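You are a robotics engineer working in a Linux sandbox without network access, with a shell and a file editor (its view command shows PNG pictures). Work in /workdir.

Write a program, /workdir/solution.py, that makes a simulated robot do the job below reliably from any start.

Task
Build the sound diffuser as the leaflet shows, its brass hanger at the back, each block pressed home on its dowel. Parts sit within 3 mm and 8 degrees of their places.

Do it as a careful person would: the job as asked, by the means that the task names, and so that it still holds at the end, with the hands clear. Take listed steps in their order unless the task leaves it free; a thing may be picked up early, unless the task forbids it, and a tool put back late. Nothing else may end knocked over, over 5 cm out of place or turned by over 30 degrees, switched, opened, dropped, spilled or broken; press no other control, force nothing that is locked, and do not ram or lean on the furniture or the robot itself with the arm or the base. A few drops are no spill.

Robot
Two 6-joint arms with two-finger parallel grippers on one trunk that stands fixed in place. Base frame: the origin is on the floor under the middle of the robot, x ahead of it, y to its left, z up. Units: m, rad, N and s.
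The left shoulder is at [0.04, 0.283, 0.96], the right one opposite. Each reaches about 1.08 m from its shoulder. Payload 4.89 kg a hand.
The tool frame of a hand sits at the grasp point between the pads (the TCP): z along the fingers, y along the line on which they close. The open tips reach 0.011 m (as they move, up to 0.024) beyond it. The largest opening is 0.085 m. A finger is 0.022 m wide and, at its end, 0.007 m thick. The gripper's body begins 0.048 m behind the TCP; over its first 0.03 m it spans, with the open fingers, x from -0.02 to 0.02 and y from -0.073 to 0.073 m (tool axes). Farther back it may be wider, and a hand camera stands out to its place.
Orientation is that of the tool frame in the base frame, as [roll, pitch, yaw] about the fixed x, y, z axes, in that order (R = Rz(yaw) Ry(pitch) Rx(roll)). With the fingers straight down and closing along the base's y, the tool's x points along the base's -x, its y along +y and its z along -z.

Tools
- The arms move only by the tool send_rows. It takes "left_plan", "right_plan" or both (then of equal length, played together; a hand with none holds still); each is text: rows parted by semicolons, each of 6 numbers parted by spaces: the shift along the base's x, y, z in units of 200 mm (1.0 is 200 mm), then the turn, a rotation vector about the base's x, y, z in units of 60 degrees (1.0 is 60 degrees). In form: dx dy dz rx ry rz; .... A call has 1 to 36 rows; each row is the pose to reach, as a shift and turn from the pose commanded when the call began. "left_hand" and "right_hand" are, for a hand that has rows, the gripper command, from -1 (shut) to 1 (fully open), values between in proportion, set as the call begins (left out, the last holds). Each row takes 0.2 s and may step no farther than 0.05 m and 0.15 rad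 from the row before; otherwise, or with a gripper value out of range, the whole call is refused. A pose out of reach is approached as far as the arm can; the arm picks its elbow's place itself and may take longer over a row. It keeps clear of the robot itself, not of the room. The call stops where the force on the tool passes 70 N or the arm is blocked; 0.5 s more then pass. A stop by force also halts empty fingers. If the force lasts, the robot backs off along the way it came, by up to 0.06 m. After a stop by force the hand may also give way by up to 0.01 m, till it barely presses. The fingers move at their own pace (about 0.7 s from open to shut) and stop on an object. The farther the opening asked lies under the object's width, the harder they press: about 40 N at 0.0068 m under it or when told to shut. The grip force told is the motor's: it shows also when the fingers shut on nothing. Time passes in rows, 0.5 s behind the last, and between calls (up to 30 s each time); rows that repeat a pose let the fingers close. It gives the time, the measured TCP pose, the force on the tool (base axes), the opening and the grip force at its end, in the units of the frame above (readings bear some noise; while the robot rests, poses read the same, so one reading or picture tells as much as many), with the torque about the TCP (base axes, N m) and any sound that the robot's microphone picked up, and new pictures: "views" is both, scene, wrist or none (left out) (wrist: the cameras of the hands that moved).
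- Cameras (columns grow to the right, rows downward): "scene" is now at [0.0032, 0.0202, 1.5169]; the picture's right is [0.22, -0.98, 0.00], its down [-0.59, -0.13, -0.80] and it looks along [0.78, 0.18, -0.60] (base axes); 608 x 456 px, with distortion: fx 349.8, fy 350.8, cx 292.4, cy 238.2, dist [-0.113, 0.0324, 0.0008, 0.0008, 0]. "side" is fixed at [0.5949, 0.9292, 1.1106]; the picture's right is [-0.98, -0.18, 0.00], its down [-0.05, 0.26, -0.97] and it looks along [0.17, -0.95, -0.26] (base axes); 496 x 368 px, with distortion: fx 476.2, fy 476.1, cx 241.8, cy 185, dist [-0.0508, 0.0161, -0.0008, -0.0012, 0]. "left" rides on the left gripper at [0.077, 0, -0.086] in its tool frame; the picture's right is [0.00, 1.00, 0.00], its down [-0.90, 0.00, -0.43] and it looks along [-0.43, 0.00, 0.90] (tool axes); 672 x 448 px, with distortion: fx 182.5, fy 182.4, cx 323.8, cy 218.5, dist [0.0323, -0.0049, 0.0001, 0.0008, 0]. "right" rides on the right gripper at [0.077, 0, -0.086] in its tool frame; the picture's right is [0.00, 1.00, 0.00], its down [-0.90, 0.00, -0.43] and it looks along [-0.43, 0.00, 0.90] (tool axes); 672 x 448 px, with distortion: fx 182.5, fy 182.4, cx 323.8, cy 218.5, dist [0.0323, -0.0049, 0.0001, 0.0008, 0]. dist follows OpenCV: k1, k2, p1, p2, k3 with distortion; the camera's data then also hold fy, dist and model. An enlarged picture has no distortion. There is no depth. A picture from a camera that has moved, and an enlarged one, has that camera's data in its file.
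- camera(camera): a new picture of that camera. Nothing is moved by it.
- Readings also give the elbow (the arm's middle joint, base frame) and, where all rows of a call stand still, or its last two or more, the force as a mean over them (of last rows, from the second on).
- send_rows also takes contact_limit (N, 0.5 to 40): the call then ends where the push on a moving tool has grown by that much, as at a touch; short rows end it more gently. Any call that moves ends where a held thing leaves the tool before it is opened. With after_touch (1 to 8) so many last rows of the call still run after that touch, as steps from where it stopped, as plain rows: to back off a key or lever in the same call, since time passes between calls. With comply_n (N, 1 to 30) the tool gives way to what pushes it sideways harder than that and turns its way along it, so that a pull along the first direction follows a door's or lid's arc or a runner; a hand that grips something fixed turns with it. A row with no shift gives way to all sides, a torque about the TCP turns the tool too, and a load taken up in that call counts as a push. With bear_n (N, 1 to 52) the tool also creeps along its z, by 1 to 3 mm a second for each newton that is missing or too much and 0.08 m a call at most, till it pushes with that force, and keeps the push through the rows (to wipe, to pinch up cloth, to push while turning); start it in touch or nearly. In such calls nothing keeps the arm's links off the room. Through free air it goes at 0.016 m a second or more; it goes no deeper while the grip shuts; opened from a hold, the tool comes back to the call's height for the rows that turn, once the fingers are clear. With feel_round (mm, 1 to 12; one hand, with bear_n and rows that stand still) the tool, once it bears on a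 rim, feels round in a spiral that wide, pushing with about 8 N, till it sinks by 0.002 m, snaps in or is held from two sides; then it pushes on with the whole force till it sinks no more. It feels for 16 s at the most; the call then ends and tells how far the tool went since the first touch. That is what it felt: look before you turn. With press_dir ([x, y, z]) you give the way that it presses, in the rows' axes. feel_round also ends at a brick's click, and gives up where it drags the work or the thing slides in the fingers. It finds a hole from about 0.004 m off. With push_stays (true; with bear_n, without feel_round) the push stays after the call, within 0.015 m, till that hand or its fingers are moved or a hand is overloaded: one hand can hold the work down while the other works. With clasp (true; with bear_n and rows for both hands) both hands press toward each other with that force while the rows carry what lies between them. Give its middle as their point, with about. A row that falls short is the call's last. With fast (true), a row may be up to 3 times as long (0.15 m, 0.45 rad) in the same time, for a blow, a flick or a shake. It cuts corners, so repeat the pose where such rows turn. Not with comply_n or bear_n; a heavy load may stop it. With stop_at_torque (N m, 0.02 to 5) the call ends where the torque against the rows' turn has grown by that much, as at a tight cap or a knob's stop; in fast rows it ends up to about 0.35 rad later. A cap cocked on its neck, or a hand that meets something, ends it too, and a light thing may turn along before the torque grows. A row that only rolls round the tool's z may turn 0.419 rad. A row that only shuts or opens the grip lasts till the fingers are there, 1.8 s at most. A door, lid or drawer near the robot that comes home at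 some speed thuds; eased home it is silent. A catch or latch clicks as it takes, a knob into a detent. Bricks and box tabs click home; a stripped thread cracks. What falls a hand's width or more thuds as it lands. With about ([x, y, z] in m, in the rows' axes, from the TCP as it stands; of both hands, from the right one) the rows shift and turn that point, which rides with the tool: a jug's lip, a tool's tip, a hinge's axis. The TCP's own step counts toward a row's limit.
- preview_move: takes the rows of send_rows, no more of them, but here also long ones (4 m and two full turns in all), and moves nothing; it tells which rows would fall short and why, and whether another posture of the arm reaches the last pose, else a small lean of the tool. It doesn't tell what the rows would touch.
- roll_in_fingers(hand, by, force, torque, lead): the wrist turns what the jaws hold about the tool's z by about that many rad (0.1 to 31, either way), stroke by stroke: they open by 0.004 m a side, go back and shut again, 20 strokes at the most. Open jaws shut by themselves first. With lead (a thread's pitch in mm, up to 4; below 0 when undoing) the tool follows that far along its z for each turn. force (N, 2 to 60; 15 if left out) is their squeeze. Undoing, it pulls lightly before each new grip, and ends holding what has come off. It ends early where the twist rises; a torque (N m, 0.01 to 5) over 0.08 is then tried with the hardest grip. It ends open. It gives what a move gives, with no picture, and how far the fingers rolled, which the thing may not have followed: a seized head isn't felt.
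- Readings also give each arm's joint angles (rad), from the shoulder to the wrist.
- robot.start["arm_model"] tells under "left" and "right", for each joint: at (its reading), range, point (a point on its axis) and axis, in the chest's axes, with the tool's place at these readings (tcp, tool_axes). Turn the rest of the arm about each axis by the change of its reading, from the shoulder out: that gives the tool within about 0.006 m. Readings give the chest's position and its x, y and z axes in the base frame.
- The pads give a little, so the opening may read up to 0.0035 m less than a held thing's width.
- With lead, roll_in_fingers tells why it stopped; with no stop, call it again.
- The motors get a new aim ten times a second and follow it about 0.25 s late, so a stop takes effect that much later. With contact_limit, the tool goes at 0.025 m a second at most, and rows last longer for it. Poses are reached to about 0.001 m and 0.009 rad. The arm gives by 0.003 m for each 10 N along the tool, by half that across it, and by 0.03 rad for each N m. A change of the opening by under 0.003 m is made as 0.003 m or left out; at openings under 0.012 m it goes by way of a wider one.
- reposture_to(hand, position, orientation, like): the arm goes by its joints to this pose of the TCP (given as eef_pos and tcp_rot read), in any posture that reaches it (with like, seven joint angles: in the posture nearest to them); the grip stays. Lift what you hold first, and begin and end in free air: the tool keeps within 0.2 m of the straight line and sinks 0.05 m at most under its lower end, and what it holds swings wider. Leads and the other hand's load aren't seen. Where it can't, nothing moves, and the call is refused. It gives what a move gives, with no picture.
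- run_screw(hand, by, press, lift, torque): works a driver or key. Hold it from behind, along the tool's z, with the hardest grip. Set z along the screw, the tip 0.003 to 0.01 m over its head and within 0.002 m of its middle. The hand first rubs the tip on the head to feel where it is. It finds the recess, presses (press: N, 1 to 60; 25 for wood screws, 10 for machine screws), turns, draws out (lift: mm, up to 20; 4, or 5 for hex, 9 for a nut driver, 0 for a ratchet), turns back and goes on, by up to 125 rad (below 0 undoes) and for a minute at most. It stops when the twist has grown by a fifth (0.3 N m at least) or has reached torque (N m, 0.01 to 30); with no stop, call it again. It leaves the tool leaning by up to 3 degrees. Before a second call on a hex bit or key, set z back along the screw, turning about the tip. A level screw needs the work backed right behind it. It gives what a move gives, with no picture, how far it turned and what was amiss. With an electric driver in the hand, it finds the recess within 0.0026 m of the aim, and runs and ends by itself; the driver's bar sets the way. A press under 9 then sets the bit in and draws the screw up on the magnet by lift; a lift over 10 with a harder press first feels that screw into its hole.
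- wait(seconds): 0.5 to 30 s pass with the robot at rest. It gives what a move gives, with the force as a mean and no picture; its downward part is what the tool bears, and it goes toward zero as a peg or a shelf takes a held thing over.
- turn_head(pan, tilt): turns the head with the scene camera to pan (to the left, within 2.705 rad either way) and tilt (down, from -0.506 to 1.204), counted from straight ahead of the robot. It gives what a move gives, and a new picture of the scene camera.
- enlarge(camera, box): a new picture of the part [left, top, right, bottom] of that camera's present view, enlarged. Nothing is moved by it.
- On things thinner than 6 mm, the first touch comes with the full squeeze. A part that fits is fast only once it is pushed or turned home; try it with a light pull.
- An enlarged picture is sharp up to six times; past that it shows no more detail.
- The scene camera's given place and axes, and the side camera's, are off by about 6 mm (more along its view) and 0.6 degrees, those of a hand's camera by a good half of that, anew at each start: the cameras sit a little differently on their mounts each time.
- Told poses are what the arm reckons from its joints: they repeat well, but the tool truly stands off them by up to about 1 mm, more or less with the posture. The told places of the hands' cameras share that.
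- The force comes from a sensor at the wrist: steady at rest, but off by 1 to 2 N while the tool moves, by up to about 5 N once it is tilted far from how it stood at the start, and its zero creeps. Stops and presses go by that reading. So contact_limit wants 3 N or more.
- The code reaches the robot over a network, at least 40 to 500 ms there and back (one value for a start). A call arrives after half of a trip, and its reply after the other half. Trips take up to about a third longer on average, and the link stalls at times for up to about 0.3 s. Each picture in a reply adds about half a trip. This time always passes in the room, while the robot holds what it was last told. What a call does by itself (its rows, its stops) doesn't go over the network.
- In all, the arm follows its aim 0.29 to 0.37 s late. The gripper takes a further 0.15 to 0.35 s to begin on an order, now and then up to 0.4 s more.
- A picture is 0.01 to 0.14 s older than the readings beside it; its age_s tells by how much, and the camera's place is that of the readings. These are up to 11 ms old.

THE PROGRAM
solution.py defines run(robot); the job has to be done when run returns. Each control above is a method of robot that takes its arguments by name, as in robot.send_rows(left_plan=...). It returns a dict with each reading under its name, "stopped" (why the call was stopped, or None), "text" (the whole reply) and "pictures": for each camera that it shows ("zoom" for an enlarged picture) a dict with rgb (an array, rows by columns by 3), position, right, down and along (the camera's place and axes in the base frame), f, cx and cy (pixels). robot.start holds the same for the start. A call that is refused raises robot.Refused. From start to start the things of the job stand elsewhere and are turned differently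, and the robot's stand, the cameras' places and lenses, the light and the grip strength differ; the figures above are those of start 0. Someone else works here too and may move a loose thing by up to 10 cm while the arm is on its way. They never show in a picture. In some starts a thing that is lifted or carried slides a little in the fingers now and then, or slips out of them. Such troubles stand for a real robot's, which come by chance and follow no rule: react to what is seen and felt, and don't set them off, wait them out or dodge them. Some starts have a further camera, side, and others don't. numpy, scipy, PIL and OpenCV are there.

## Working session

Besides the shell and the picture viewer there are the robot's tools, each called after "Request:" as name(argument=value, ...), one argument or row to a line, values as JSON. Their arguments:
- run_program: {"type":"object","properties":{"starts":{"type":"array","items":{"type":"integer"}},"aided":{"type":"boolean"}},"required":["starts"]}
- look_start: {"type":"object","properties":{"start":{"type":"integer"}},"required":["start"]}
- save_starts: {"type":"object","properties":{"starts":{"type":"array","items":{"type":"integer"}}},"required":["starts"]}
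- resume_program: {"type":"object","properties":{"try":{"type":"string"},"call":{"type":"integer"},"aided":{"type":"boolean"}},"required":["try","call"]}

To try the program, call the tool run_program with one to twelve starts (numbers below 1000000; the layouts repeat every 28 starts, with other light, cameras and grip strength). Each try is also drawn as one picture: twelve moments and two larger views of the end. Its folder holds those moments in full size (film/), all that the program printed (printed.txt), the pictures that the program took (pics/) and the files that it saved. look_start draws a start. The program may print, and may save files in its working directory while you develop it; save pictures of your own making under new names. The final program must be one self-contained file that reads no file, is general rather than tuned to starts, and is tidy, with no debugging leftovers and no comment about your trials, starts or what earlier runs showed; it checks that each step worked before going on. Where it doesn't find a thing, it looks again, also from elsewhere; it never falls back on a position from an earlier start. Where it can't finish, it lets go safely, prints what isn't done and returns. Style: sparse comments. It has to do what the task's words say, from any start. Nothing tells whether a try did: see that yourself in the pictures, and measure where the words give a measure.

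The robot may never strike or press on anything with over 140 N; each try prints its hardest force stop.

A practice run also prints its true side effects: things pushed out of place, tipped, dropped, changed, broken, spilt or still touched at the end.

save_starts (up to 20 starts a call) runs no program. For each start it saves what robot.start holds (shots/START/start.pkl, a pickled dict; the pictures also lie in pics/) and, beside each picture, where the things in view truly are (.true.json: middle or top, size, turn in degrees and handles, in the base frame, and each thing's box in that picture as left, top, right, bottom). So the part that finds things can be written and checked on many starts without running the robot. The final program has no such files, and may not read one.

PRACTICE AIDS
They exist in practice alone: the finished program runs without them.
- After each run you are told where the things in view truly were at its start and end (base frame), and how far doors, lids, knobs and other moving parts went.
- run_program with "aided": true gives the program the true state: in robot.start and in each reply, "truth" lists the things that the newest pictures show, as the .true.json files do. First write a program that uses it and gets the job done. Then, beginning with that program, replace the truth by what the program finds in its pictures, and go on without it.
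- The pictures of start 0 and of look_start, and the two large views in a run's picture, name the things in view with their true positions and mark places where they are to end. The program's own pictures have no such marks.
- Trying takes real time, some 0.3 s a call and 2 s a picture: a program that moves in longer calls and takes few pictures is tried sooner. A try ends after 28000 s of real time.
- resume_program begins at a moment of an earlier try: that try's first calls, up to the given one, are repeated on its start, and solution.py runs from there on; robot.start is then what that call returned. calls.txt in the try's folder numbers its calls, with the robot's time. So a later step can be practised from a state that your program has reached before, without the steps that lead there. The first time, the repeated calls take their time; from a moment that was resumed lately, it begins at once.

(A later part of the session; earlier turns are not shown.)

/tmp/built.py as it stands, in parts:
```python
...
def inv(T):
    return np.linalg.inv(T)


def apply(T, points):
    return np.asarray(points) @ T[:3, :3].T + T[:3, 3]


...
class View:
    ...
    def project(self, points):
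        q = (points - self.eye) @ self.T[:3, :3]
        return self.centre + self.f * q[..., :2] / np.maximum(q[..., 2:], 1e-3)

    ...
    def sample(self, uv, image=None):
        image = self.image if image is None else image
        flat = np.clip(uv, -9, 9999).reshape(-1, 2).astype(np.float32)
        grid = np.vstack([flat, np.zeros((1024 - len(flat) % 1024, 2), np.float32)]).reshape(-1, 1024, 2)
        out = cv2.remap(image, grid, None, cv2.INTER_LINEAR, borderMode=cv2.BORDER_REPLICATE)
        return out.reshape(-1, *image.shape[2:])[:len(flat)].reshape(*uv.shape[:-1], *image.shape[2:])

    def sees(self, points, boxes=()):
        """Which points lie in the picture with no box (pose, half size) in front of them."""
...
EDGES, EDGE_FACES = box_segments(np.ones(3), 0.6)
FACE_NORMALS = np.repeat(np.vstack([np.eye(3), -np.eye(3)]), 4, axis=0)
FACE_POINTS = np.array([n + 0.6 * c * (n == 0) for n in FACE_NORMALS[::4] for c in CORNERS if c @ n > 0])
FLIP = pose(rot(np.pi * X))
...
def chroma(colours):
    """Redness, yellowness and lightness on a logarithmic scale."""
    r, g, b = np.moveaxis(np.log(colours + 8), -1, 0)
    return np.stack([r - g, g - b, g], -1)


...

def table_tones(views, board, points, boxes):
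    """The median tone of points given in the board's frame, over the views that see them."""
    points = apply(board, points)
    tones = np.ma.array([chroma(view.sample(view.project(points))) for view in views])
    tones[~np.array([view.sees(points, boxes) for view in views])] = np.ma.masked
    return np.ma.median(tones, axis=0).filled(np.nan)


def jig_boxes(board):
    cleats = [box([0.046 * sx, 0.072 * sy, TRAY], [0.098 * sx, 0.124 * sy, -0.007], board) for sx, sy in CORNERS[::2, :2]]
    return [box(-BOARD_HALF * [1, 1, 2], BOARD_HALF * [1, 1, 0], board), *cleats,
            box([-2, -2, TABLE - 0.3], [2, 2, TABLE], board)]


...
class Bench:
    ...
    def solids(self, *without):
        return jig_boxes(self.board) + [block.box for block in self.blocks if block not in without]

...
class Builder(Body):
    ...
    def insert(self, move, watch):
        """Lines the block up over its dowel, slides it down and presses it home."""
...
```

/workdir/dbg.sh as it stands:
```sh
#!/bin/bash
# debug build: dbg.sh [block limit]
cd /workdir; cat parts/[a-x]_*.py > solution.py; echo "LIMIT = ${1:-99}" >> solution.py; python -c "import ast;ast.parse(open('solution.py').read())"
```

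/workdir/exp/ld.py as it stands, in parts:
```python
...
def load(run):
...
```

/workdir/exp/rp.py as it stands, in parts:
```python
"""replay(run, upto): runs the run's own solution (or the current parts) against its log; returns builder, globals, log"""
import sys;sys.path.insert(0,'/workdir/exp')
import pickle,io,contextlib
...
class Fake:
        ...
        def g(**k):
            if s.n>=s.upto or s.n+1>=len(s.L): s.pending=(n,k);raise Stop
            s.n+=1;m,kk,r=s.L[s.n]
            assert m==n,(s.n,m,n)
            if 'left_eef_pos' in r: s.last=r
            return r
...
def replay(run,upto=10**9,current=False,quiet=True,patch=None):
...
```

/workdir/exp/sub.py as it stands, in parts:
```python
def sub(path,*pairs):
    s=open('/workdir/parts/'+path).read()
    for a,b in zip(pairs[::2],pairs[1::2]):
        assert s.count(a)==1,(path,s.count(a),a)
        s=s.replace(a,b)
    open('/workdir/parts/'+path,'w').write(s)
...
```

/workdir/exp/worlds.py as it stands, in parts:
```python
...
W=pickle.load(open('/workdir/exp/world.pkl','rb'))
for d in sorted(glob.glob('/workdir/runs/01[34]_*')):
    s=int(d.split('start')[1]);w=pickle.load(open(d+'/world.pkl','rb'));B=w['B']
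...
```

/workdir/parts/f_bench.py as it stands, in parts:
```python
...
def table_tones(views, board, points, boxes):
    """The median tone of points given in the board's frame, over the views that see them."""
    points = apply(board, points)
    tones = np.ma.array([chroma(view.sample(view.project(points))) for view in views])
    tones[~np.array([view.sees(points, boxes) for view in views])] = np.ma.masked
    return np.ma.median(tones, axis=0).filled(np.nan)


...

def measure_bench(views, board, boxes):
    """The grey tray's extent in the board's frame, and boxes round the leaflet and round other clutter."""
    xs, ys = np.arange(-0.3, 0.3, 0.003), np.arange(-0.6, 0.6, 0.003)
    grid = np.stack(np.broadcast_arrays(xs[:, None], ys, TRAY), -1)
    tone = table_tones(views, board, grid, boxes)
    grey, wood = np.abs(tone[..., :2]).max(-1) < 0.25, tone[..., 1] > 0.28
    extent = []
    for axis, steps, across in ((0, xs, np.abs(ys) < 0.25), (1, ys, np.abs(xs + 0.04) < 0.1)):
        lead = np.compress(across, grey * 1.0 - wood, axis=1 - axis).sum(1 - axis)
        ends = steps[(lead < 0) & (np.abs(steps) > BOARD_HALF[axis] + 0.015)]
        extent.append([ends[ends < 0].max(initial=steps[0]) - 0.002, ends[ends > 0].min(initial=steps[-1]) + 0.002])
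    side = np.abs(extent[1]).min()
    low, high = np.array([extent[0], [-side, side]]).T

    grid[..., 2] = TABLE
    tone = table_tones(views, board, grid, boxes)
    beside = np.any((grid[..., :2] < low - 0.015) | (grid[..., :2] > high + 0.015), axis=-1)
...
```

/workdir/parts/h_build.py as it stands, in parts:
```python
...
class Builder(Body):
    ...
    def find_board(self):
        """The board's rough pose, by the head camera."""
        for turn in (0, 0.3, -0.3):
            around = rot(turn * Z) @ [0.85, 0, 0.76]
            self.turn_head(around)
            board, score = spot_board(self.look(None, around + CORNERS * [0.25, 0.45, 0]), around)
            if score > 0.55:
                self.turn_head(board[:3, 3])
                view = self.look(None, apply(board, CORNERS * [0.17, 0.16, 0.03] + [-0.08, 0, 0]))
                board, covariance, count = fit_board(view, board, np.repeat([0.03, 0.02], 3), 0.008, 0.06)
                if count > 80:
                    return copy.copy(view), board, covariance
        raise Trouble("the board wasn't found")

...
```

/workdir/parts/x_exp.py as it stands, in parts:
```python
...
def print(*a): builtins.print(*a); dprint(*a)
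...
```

```bash
cd /workdir && ./dbg.sh 0 && cat exp/ld.py && cat > exp/light2.py <<'E'
import sys;sys.path.insert(0,'/workdir/exp')
from rp import *
import glob,cv2
out={}
for d in sorted(glob.glob('/workdir/runs/01[34]_*')):
    run=d.split('/')[-1]
    try: b,g,L=replay(run,29,current=True)
    except AssertionError as e: print(run,'mismatch',e);continue
    fr=b.frames.get('set_up')
    views=fr['views'];bench=b.bench;chroma,apply=g['chroma'],g['apply']
    xs,ys=np.arange(-0.3,0.3,0.006),np.arange(-0.6,0.6,0.006)
    grid=np.stack(np.broadcast_arrays(xs[:,None],ys,g['TRAY']),-1)
    T,half=bench.tray;loc=apply(np.linalg.inv(T)@bench.board,grid)
    on=np.all(np.abs(loc[...,:2])<half[:2]-0.015,-1);off=np.any(np.abs(loc[...,:2])>half[:2]+0.015,-1)&(np.abs(loc[...,0])<half[0]-0.02)&(np.abs(loc[...,1])<0.5)
    boxes=g['jig_boxes'](bench.board)[:-1]+[(x.T,x.half+0.003) for x in bench.blocks]
    s=run
    for cam in (None,*b.hands):
        vs=[v for v in views if v.hand is cam]
        t=g['table_tones'](vs,bench.board,grid,boxes)
        s+=f" | tray {np.nanmedian(t[on],0).round(2)}"
        if cam is None: s+=f" p95 {np.nanpercentile(np.abs(t[on][:,:2]).max(-1),95):.2f} wood {np.nanmedian(t[off],0).round(2)} p10 {np.nanpercentile(t[off][:,1],10):.2f}"
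    print(s,flush=True)
    cols={}
    for x in bench.blocks:
        for v in views:
            P=apply(x.T,g['FACE_POINTS']*x.half);N=g['FACE_NORMALS']@x.T[:3,:3].T
            ok=(np.sum(N*g['unit'](v.eye-P),-1)>0.2)&v.sees(P,bench.solids(x))
            if ok.any(): cols.setdefault((x.kind,v.hand and v.hand.name),[]).append(chroma(v.sample(v.project(P[ok]),cv2.GaussianBlur(v.image,(0,0),1))))
    out[run]={k:np.concatenate(v) for k,v in cols.items()}
pickle.dump(out,open('/workdir/exp/cols.pkl','wb'))
E
OMP_NUM_THREADS=1 python exp/light2.py 2>&1 | grep -v Warn
```

```text
import pickle,sys,time
import numpy as np
np.set_printoptions(precision=4,suppress=True,linewidth=170)
def build(*names):
    src=''.join(open(f'/workdir/parts/{n}.py').read() for n in names)
    open('/tmp/built.py','w').write(src)
    g={};exec(compile(src,'/tmp/built.py','exec'),g);return g
import glob,os
def allparts(): return sorted(os.path.basename(f)[:-3] for f in glob.glob('/workdir/parts/[a-w]_*.py'))
G=build(*allparts());globals().update({k:v for k,v in G.items() if not k.startswith('__')})
CEN={0:(.89,.05),1:(.94,.05),2:(.89,.1),3:(.94,.05),4:(.94,.1),5:(.89,-.05),6:(.89,.1),7:(.94,0),8:(.94,.15),9:(.94,0),10:(.89,.05),11:(.94,0),12:(.94,.1),13:(.94,.15),14:(.89,-.05),15:(.89,0),16:(.94,.1),17:(.89,.1),18:(.94,-.05),19:(.94,.05),20:(.89,.05),21:(.94,.1),22:(.94,0),23:(.89,0),24:(.89,.05),25:(.89,.15),26:(.89,.1),27:(.89,0)}
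STARTS=[0,4,5,8,13,18,22,25]
class Replay:
    def __init__(s,L): s.start=L[0][2]
    def enlarge(s,**k): return s.next
def load(run):
    L=pickle.load(open(f'/workdir/runs/{run}/log.pkl','rb'))
    r=Replay(L);b=Body(r);V=[]
    for n,k,rep in L:
        if 'left_eef_pos' in rep:
            for h in b.hands: h.read(rep)
        if n=='enlarge':
            r.next=rep;h={'left':b.hands[0],'right':b.hands[1]}.get(k['camera'])
            V.append(b.look(h,frame=k['box']))
    return b,V,L
def bgr(im): return np.clip(im[...,::-1],0,255).astype(np.uint8).copy()
def draw(im,view,segs,col=(0,255,0),k=1):
    for a,b in view.project(np.asarray(segs)):
        if max(abs(a).max(),abs(b).max())<5000: cv2.line(im,tuple(((a+.5)*k*16-8).astype(int)),tuple(((b+.5)*k*16-8).astype(int)),col,1,cv2.LINE_AA,4)
def montage(path,ims,cols):
    H=max(i.shape[0] for i in ims);W=max(i.shape[1] for i in ims)
    M=np.zeros((-(-len(ims)//cols)*H,cols*W,3),np.uint8)
    for k,i in enumerate(ims): M[k//cols*H:k//cols*H+i.shape[0],k%cols*W:k%cols*W+i.shape[1]]=i if i.ndim==3 else i[...,None]
    cv2.imwrite(path,M)
def loadcal(s):
    B,M=pickle.load(open('/workdir/exp/cal.pkl','rb'))[s]
    b,V,L=load(f'008_start{s}')
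    for v in V: v.T=v.told@M[v.hand.name if v.hand else 'scene']
    return b,V,L,B
013_start29 | tray [0.08 0.02 4.24] p95 0.13 wood [0.29 0.47 4.82] p10 0.43 | tray [0.09 0.03 4.2 ] | tray [0.05 0.01 4.25]
013_start30 | tray [0.12 0.04 4.14] p95 0.17 wood [0.33 0.5  4.85] p10 0.45 | tray [0.14 0.06 4.13] | tray [0.12 0.06 3.97]
013_start31 mismatch (7, 'enlarge', 'send_rows')
013_start34 | tray [ 0.01 -0.04  4.24] p95 0.11 wood [0.25 0.43 4.77] p10 0.39 | tray [0.18 0.07 4.19] | tray [ 0.06 -0.02  4.28]
013_start35 | tray [ 0.   -0.06  4.23] p95 0.20 wood [0.23 0.42 4.78] p10 0.37 | tray [ 0.02 -0.03  4.21] | tray [0.09 0.02 4.15]
013_start37 | tray [-0.03 -0.08  4.31] p95 0.11 wood [0.21 0.41 4.84] p10 0.35 | tray [ 0.03 -0.05  4.27] | tray [ 0.01 -0.02  4.19]
013_start38 | tray [ 0.07 -0.01  4.21] p95 0.14 wood [0.24 0.43 4.91] p10 0.30 | tray [ 0.08 -0.02  4.3 ] | tray [0.12 0.02 4.25]
013_start39 | tray [ 0.02 -0.07  4.2 ] p95 0.19 wood [0.22 0.34 4.95] p10 0.26 | tray [ 0.04 -0.05  4.04] | tray [ 0.05 -0.03  4.09]
013_start40 mismatch (7, 'enlarge', 'send_rows')
013_start42 | tray [0.15 0.04 4.37] p95 0.31 wood [0.35 0.51 5.  ] p10 0.45 | tray [0.15 0.06 4.36] | tray [0.13 0.04 4.31]
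013_start43 | tray [0.07 0.01 4.15] p95 0.12 wood [0.27 0.44 4.81] p10 0.35 | tray [ 0.06 -0.01  4.33] | tray [ 0.05 -0.    4.32]
013_start44 | tray [ 0.04 -0.04  4.16] p95 0.15 wood [0.27 0.43 4.67] p10 0.40 | tray [0.07 0.   4.22] | tray [0.1  0.   4.28]
014_start45 | tray [0.1  0.05 4.15] p95 0.16 wood [0.31 0.49 4.77] p10 0.45 | tray [0.09 0.04 4.21] | tray [0.05 0.01 4.17]
014_start47 | tray [ 0.06 -0.05  4.13] p95 0.22 wood [0.26 0.39 4.86] p10 0.35 | tray [ 0.1  -0.02  4.19] | tray [0.11 0.01 4.11]
014_start48 | tray [ 0.03 -0.03  4.5 ] p95 0.14 wood [0.25 0.44 4.99] p10 0.40 | tray [ 0.1  -0.01  4.31] | tray [ 0.07 -0.    4.28]
014_start49 | tray [ 0.04 -0.03  4.32] p95 0.15 wood [0.27 0.44 4.76] p10 0.41 | tray [ 0.05 -0.01  4.24] | tray [ 0.01 -0.06  4.39]
014_start51 | tray [ 0.08 -0.03  4.18] p95 0.27 wood [0.32 0.45 4.68] p10 0.41 | tray [ 0.08 -0.02  4.31] | tray [0.12 0.01 4.1 ]
014_start52 | tray [ 0.08 -0.04  4.23] p95 0.20 wood [0.31 0.44 4.74] p10 0.41 | tray [ 0.09 -0.    4.4 ] | tray [ 0.1  -0.    3.89]
014_start54 | tray [ 0.03 -0.06  4.24] p95 0.11 wood [0.23 0.39 4.97] p10 0.35 | tray [ 0.03 -0.08  4.33] | tray [ 0.03 -0.07  4.13]
014_start55 | tray [ 0.03 -0.06  4.38] p95 0.11 wood [0.25 0.41 5.  ] p10 0.32 | tray [ 0.05 -0.07  4.33] | tray [ 0.03 -0.05  4.31]
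```

```bash
cd /workdir && cat > exp/light3.py <<'E'
import pickle,numpy as np
np.set_printoptions(precision=2,suppress=True,linewidth=200)
C=pickle.load(open('/workdir/exp/cols.pkl','rb'))
def over(v,l,s=0.08): return np.clip((v-l)/s+0.5,0,1)
def tint(c):
    red,yellow,g=c.T
    return np.stack([over(red, 0.66, 0.15),over(red, 0.07) * over(0.5, red) * over(yellow, 0.14) * over(yellow, red - 0.06),over(-0.25, red, 0.15),over(red, 0.13) * over(0.72, red, 0.15) * over(red, yellow - 0.02) * over(4.9, g, 0.3)], -1)
for k in range(4):
    A=np.concatenate([v for r in C.values() for (kk,c),v in r.items() if kk==k])
    print('kind',k,'p5/50/95',np.percentile(A,[5,50,95],axis=0).T.ravel(),'red-yellow',np.percentile(A[:,0]-A[:,1],[5,50,95]))
for run,r in C.items():
    print(run,*[np.array([tint(r[k,c])[:,k].mean() for k in range(4)]) for c in (None,'left','right')])
for dr,dy in((.08,0),(-.08,0),(0,.08),(0,-.08),(.08,.08),(-.08,-.08),(.08,-.08),(-.08,.08)):
    print(dr,dy,np.min([[tint(r[k,c]+[dr,dy,0])[:,k].mean() for k in range(4)] for r in C.values() for c in (None,'left','right')],axis=0))
E
python exp/light3.py
```

```text
kind 0 p5/50/95 [0.8  0.97 1.14 0.1  0.28 0.5  3.1  3.77 4.24] red-yellow [0.39 0.72 0.88]
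kind 1 p5/50/95 [0.17 0.25 0.36 0.28 0.38 0.5  4.06 4.8  5.19] red-yellow [-0.23 -0.13 -0.04]
kind 2 p5/50/95 [-0.94 -0.73 -0.42 -0.07  0.02  0.13  3.48  4.38  4.79] red-yellow [-0.96 -0.74 -0.48]
kind 3 p5/50/95 [0.2  0.37 0.53 0.02 0.23 0.43 2.72 3.45 4.25] red-yellow [-0.01  0.15  0.28]
013_start29 [1.   1.   0.93 0.94] [1.   1.   1.   0.98] [1.  1.  1.  0.9]
013_start30 [1.   1.   1.   0.95] [1.   1.   0.96 0.99] [1.   1.   0.98 0.94]
013_start34 [0.99 1.   1.   0.91] [1.   1.   0.98 0.99] [1.   1.   0.98 0.99]
013_start35 [1.   1.   1.   0.92] [1.   1.   0.96 0.96] [0.99 0.99 0.95 0.9 ]
013_start37 [1.   0.98 0.99 0.89] [1.   1.   0.99 0.95] [1.   1.   0.99 0.78]
013_start38 [1.   1.   1.   0.83] [1.   1.   1.   0.97] [1.   1.   0.99 0.95]
013_start39 [1.   0.98 0.98 0.85] [0.99 1.   1.   0.92] [0.97 1.   1.   0.93]
013_start42 [1.   1.   1.   0.99] [1.   1.   0.96 0.98] [1.   1.   0.99 0.94]
013_start43 [1.   1.   1.   0.91] [0.97 1.   0.95 0.98] [0.96 1.   0.98 0.94]
013_start44 [1.   1.   0.97 0.99] [1.   1.   0.98 0.93] [1.   1.   0.98 0.97]
014_start45 [1.   1.   1.   0.83] [0.96 1.   0.96 0.95] [1.   1.   0.99 0.79]
014_start47 [1.   1.   0.98 0.94] [1.   0.99 1.   0.95] [1.   1.   0.99 0.99]
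014_start48 [1.  1.  1.  0.9] [1.   1.   1.   0.98] [1.   1.   0.98 0.9 ]
014_start49 [1.   1.   1.   0.97] [0.98 1.   0.99 0.95] [0.99 1.   0.99 0.9 ]
014_start51 [1.   1.   0.97 0.94] [1.   1.   0.96 0.99] [1.   1.   0.99 0.99]
014_start52 [0.99 1.   1.   0.99] [1.   1.   0.99 0.98] [1.   1.   0.98 0.92]
014_start54 [0.99 0.99 1.   0.94] [1.   1.   1.   0.93] [1.   0.99 1.   0.97]
014_start55 [1.   1.   1.   0.96] [0.98 1.   0.98 0.95] [1.   1.   0.98 0.93]
0.08 0 [0.98 0.8  0.92 0.93]
-0.08 0 [0.9  0.62 0.95 0.41]
0 0.08 [0.96 0.98 0.93 0.5 ]
0 -0.08 [0.96 0.81 0.93 0.9 ]
0.08 0.08 [0.98 0.82 0.92 0.8 ]
-0.08 -0.08 [0.9  0.62 0.95 0.58]
0.08 -0.08 [0.98 0.31 0.92 0.94]
-0.08 0.08 [0.9  0.62 0.95 0.19]
```

```bash
cd /workdir && python - <<'E'
import sys;sys.path.insert(0,'exp')
from sub import *
import inspect;print(inspect.getsource(sub))
E
cat > exp/margins.py <<'E'
import sys;sys.path.insert(0,'/workdir/exp')
from rp import *
import glob
for d in sorted(glob.glob('/workdir/runs/01[345]_*')):
    run=d.split('/')[-1];rec={}
    def patch(g):
        sb,fb=g['spot_board'],g['fit_board']
        def spot(*a,**k):
            r=sb(*a,**k);rec.setdefault('spot',round(float(r[1]),2));return r
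        def fit(*a,**k):
            r=fb(*a,**k);rec.setdefault('fit',[]).append(int(r[2]));return r
        def hang(views,board):
            l=[]
            for view in views:
                points = g['apply'](board, [[[x, y, 0.002] for y in (-0.013, -0.009, 0.009, 0.013)] for x in (0.095, -0.095)])
                if view.sees(points).all(): l.append(round(float(np.subtract(*g['chroma'](view.sample(view.project(points)))[..., 1].mean(1))),2))
            rec['hang']=l;raise Stop
        g.update(spot_board=spot,fit_board=fit,hanger_at_back=hang)
    try: replay(run,29,patch=patch)
    except AssertionError as e: pass
    print(run,rec,flush=True)
E
OMP_NUM_THREADS=1 python exp/margins.py 2>&1 | grep -v Warn
```

```text
def sub(path,*pairs):
    s=open('/workdir/parts/'+path).read()
    for a,b in zip(pairs[::2],pairs[1::2]):
        assert s.count(a)==1,(path,s.count(a),a)
        s=s.replace(a,b)
    open('/workdir/parts/'+path,'w').write(s)

013_start29 {'spot': 0.92, 'fit': [214, 187, 196, 97, 111, 0, 0, 0, 27, 0, 0, 188, 195], 'hang': [0.63, 0.86, 0.75]}
013_start30 {'spot': 0.89, 'fit': [210, 186, 192, 97, 100, 0, 0, 29, 0, 0, 0, 184, 191], 'hang': [0.77, 1.01, 0.86]}
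013_start31 {'spot': 0.87, 'fit': [216, 190, 211, 116, 114, 0, 0, 16, 29, 0, 0, 189, 208], 'hang': [0.54, 0.88, 0.88]}
013_start34 {'spot': 0.93, 'fit': [213, 193, 185, 103, 101, 0, 0, 28, 0, 0, 0, 193, 184], 'hang': [0.72, 0.87, 0.81]}
013_start35 {'spot': 0.93, 'fit': [208, 210, 180, 102, 94, 0, 0, 31, 0, 0, 0, 210, 177], 'hang': [0.68, 0.98, 0.67]}
013_start37 {'spot': 0.95, 'fit': [215, 182, 199, 99, 117, 0, 0, 0, 27, 0, 0, 184, 197], 'hang': [0.65, 0.95, 0.82]}
013_start38 {'spot': 0.9, 'fit': [215, 192, 170, 102, 90, 0, 0, 29, 0, 0, 0, 192, 171], 'hang': [0.73, 1.05, 0.83]}
013_start39 {'spot': 0.9, 'fit': [216, 204, 201, 103, 107, 0, 0, 0, 29, 0, 0, 206, 201], 'hang': [0.62, 1.07, 0.74]}
013_start40 {'spot': 0.86, 'fit': [206, 189, 197, 87, 103, 0, 0, 0, 28, 0, 0, 188, 196], 'hang': [0.64, 0.87, 0.88]}
013_start42 {'spot': 0.91, 'fit': [204, 192, 207, 104, 109, 0, 0, 17, 27, 0, 0, 191, 205], 'hang': [0.67, 0.92, 0.81]}
013_start43 {'spot': 0.95, 'fit': [211, 208, 209, 113, 107, 16, 0, 31, 0, 0, 0, 209, 209], 'hang': [0.67, 0.96, 0.79]}
013_start44 {'spot': 0.99, 'fit': [213, 203, 185, 104, 105, 0, 0, 27, 19, 0, 0, 203, 186], 'hang': [0.69, 0.87, 0.93]}
014_start45 {'spot': 0.87, 'fit': [208, 195, 205, 101, 114, 0, 0, 27, 0, 0, 0, 195, 204], 'hang': [0.74, 1.13, 0.87]}
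014_start47 {'spot': 0.88, 'fit': [219, 208, 210, 125, 103, 0, 0, 28, 0, 0, 0, 207, 210], 'hang': [0.65, 0.87, 1.04]}
014_start48 {'spot': 0.97, 'fit': [220, 208, 155, 141, 132, 0, 0, 29, 0, 0, 0, 210, 191], 'hang': [0.68, 1.21, 1.01]}
014_start49 {'spot': 0.95, 'fit': [208, 203, 205, 124, 127, 0, 0, 27, 29, 0, 0, 204, 205], 'hang': [0.68, 1.12, 0.98]}
014_start51 {'spot': 0.96, 'fit': [216, 181, 195, 97, 100, 0, 0, 0, 27, 0, 0, 181, 191], 'hang': [0.68, 0.94, 0.82]}
014_start52 {'spot': 0.93, 'fit': [221, 173, 175, 92, 97, 0, 0, 0, 0, 0, 0, 172, 175], 'hang': [0.66, 0.77, 0.99]}
014_start54 {'spot': 0.87, 'fit': [216, 199, 186, 101, 98, 0, 0, 27, 0, 0, 0, 197, 185], 'hang': [0.66, 0.93, 0.8]}
014_start55 {'spot': 0.93, 'fit': [219, 202, 202, 117, 125, 0, 0, 24, 28, 0, 0, 206, 202], 'hang': [0.65, 1.17, 0.97]}
015_start68 {'spot': 0.94, 'fit': [220, 185, 166, 104, 106, 0, 0, 20, 0, 0, 0, 185, 168], 'hang': [0.7, 0.73, 0.65]}
Traceback (most recent call last):
  File "/workdir/exp/margins.py", line 19, in <module>
    try: replay(run,29,patch=patch)
         ~~~~~~^^^^^^^^^^^^^^^^^^^^
  File "/workdir/exp/rp.py", line 26, in replay
    try: b.build()
         ~~~~~~~^^
  File "/workdir/runs/015_start72/solution.py", line 1687, in build
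    self.set_up()
    ~~~~~~~~~~~^^
  File "/workdir/runs/015_start72/solution.py", line 1419, in set_up
    self.bench.plan = self.read_leaflet()
                      ~~~~~~~~~~~~~~~~~^^
  File "/workdir/runs/015_start72/solution.py", line 1374, in read_leaflet
    raise Trouble("the leaflet couldn't be read")
Trouble: the leaflet couldn't be read
```

```bash
cd /workdir && python - <<'E'
import sys;sys.path.insert(0,'exp')
from sub import *
sub('f_bench.py','''    tone = table_tones(views, board, grid, boxes)
    grey, wood = np.abs(tone[..., :2]).max(-1) < 0.25, tone[..., 1] > 0.28
    extent = []
    for axis, steps, across in ((0, xs, np.abs(ys) < 0.25), (1, ys, np.abs(xs + 0.04) < 0.1)):
''','''    middle = np.abs(xs + 0.04) < 0.1, np.abs(ys) < 0.25
    tone = table_tones(views, board, grid, boxes)
    tone -= np.nanmedian(tone[np.ix_(*middle)], axis=(0, 1))
    grey, wood = np.abs(tone[..., :2]).max(-1) < 0.22, tone[..., 1] > 0.28
    extent = []
    for axis, steps, across in ((0, xs, middle[1]), (1, ys, middle[0])):
''')
E
./dbg.sh 0; cat > exp/tray.py <<'E'
import sys;sys.path.insert(0,'/workdir/exp')
from rp import *
import glob
for d in sorted(glob.glob('/workdir/runs/01[34]_*')):
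    run=d.split('/')[-1];rec=[]
    def patch(g):
        mb=g['measure_bench']
        def m(*a):
            r=mb(*a);rec.append(np.r_[r[0],r[1],(np.linalg.inv(a[1])@r[2][0])[0,3]-r[2][1][0],len(r[3])].round(3));return r
        g.update(measure_bench=m)
    try: replay(run,29,current=True,patch=patch)
    except AssertionError as e: pass
    print(run,*rec,flush=True)
E
OMP_NUM_THREADS=1 python exp/tray.py 2>&1 | grep -v Warn
```

```text
013_start29 [-0.179 -0.17   0.104  0.17   0.154  2.   ] [-0.179 -0.347  0.104  0.347  0.154  4.   ]
013_start30 [-0.179 -0.164  0.104  0.164  0.154  2.   ] [-0.179 -0.344  0.104  0.344  0.154  4.   ]
013_start31
013_start34 [-0.179 -0.161  0.104  0.161  0.154  2.   ] [-0.179 -0.344  0.104  0.344  0.154  4.   ]
013_start35 [-0.179 -0.161  0.104  0.161  0.154  3.   ] [-0.179 -0.344  0.104  0.344  0.154  4.   ]
013_start37 [-0.179 -0.167  0.104  0.167  0.154  3.   ] [-0.179 -0.347  0.104  0.347  0.154  4.   ]
013_start38 [-0.179 -0.158  0.104  0.158  0.154  2.   ] [-0.179 -0.347  0.104  0.347  0.154  4.   ]
013_start39 [-0.182 -0.155  0.104  0.155  0.154  2.   ] [-0.182 -0.344  0.104  0.344  0.154  4.   ]
013_start40
013_start42 [-0.173 -0.137  0.104  0.137  0.154  3.   ] [-0.179 -0.344  0.104  0.344  0.154  4.   ]
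013_start43 [-0.179 -0.14   0.104  0.14   0.16   3.   ] [-0.179 -0.344  0.104  0.344  0.16   3.   ]
013_start44 [-0.149 -0.14   0.104  0.14   0.16   3.   ] [-0.179 -0.344  0.104  0.344  0.16   4.   ]
014_start45 [-0.179 -0.161  0.104  0.161  0.154  2.   ] [-0.179 -0.344  0.104  0.344  0.154  3.   ]
014_start47 [-0.182 -0.164  0.104  0.164  0.154  3.   ] [-0.182 -0.344  0.104  0.344  0.154  4.   ]
014_start48 [-0.179 -0.167  0.104  0.167  0.154  2.   ] [-0.179 -0.344  0.104  0.344  0.154  4.   ]
014_start49 [-0.179 -0.164  0.104  0.164  0.154  2.   ] [-0.179 -0.344  0.104  0.344  0.154  4.   ]
014_start51 [-0.179 -0.14   0.104  0.14   0.154  3.   ] [-0.179 -0.344  0.104  0.344  0.154  4.   ]
014_start52 [-0.179 -0.137  0.104  0.137  0.154  2.   ] [-0.179 -0.344  0.104  0.344  0.154  4.   ]
014_start54 [-0.179 -0.161  0.104  0.161  0.16   3.   ] [-0.179 -0.344  0.104  0.344  0.16   4.   ]
014_start55 [-0.179 -0.131  0.104  0.131  0.16   2.   ] [-0.179 -0.344  0.104  0.344  0.16   4.   ]
```

```bash
cd /workdir && ./sum.sh 015 | cut -c1-200 | head -70; python - <<'E'
import pickle
L=pickle.load(open('/workdir/runs/015_start68/log.pkl','rb'))
for n,k,r in L[40:60]:
    if r.get('truth'): print(n,r['truth'][:3]);break
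E
```

```text
== /workdir/runs/015_start68
  #25   35 known [5 5 5 5] [5 5 5 5]
  #87  166 slid 0.6394 [-0.0003  0.0002 -0.0003] [-0.0001 -0.0035 -0.0005]
  #148  310 slid 0.6444 [-0.0005 -0.0001 -0.0015] [ 0.0003  0.0045 -0.    ]
    #190 408.0 6 {'contact_limit': 12} left p[0.9171, 0.1796, 0.8552] F[-1.8, -0.4, -1.5] o0.038 STOP6 
    #201 429.0 9 {} left p[0.8765, 0.0585, 0.9307] F[-0.5, -0.2, 0.3] o0.0 right p[0.8806, -0.1924, 0.932] F[-2.6, 0.2, -0.7] o0.0476 stopped in row 8 (left hand): the held thing left the tool; the co
a move was stopped (stopped in row 8 (left hand): the held thing left the tool; the commanded pose is now the measured one); looking again
  #221  459 known [0 0 1 0] [5 5 5 5]
    #240 508.8 26 {} left p[0.9685, 0.0778, 0.9845] F[-0.8, -0.5, -1.0] o0.0 right p[0.817, -0.4104, 1.1627] F[0.0, -0.1, -0.1] o0.0476 stopped in row 9 (left hand): the held thing left the tool; the 
a move was stopped (stopped in row 9 (left hand): the held thing left the tool; the commanded pose is now the measured one); looking again
  #260  537 known [0 0 0 1] [5 5 5 5]
  #315  661 slid 0.7016 [0.0021 0.0011 0.0011] [-0.001  -0.0344  0.0005]
Done: all blocks are pressed home.
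clock 676.7 cpu 46.150247903
moves 26 regrasps 4 pick edges [0.662, 0.6662, 0.6673] colour [0.8, 0.8, 0.8] held [0.508, 0.6394, 0.6421, 0.7247]
== /workdir/runs/015_start72
the leaflet couldn't be read
Not done: 20 blocks aren't placed, 0 weren't heard to snap home.
clock 22.6 cpu 4.123697154
moves 0 regrasps 0 pick edges [] colour [] held []
== /workdir/runs/015_start75
  #25   34 known [5 5 5 5] [5 5 5 5]
    #106 213.8 19 {} left p[0.853, 0.0073, 0.877] F[-0.2, -0.3, 0.5] o0.0 right p[0.9599, -0.2029, 0.9219] F[0.2, 0.9, -0.9] o0.0485 stopped in row 7 (left hand): the held thing left the tool; the com
a move was stopped (stopped in row 7 (left hand): the held thing left the tool; the commanded pose is now the measured one); looking again
  #126  241 known [0 1 0 0] [5 5 5 5]
    #173 352.1 12 {} left p[0.9233, 0.2254, 1.0308] F[-1.9, -0.8, 1.2] o0.0475 right p[0.8534, -0.1196, 0.9058] F[-0.4, 1.7, 0.3] o0.0 stopped in row 5 (right hand): the held thing left the tool; the 
a move was stopped (stopped in row 5 (right hand): the held thing left the tool; the commanded pose is now the measured one); looking again
  #193  380 known [0 0 0 0] [5 5 5 5]
    #240 485.9 10 {} left p[0.9156, 0.1291, 0.8368] F[0.2, -0.8, -0.9] o0.0475 right p[0.832, -0.2326, 0.8165] F[0.5, 0.2, 0.7] o0.0 stopped in row 7 (right hand): the held thing left the tool; the co
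a move was stopped (stopped in row 7 (right hand): the held thing left the tool; the commanded pose is now the measured one); looking again
  #260  513 known [0 0 1 0] [5 5 5 5]
    #342 699.3 7 {'contact_limit': 12} left p[0.8536, 0.0903, 0.8667] F[-0.5, -0.7, -1.9] o0.0379 STOP7 
Done: all blocks are pressed home.
clock 715.2 cpu 46.797623445
moves 27 regrasps 5 pick edges [0.6045, 0.6899, 0.7139] colour [0.5065, 0.6539, 0.7379] held [0.6834, 0.7171, 0.7172, 0.7219]
== /workdir/runs/015_start77
  #25   34 known [5 5 5 5] [5 5 5 5]
  #87  170 slid 0.6644 [ 0.0011 -0.0008 -0.0014] [ 0.0005  0.0015 -0.0002]
    #135 288.2 5 {'contact_limit': 12} left p[0.8727, 0.0187, 0.8346] F[-0.7, 2.2, 1.9] o0.038 STOP5 
Done: all blocks are pressed home.
clock 608.0 cpu 31.244181721
moves 23 regrasps 3 pick edges [0.6484, 0.6861, 0.6958] colour [0.7656, 0.8, 0.8] held [0.6148, 0.7147, 0.7192, 0.7283]
send_rows [{'name': 'diffuser block', 'centre': [0.783, 0.03, 0.779], 'size': [0.038, 0.038, 0.05], 'yaw': -86.0, 'tilt': 0, 'foot_top_z': [0.754, 0.804]}, {'name': 'diffuser block', 'centre': [0.921, -0.075, 0.799], 'size': [0.038, 0.038, 0.09], 'yaw': -92.0, 'tilt': 0, 'foot_top_z': [0.754, 0.844]}, {'name': 'diffuser block', 'centre': [0.798, 0.091, 0.769], 'size': [0.038, 0.038, 0.03], 'yaw': 126.0, 'tilt': 0, 'foot_top_z': [0.754, 0.784]}]
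```

```bash
cd /workdir && ./dbg.sh && tail -1 solution.py
```

```text
LIMIT = 99
```

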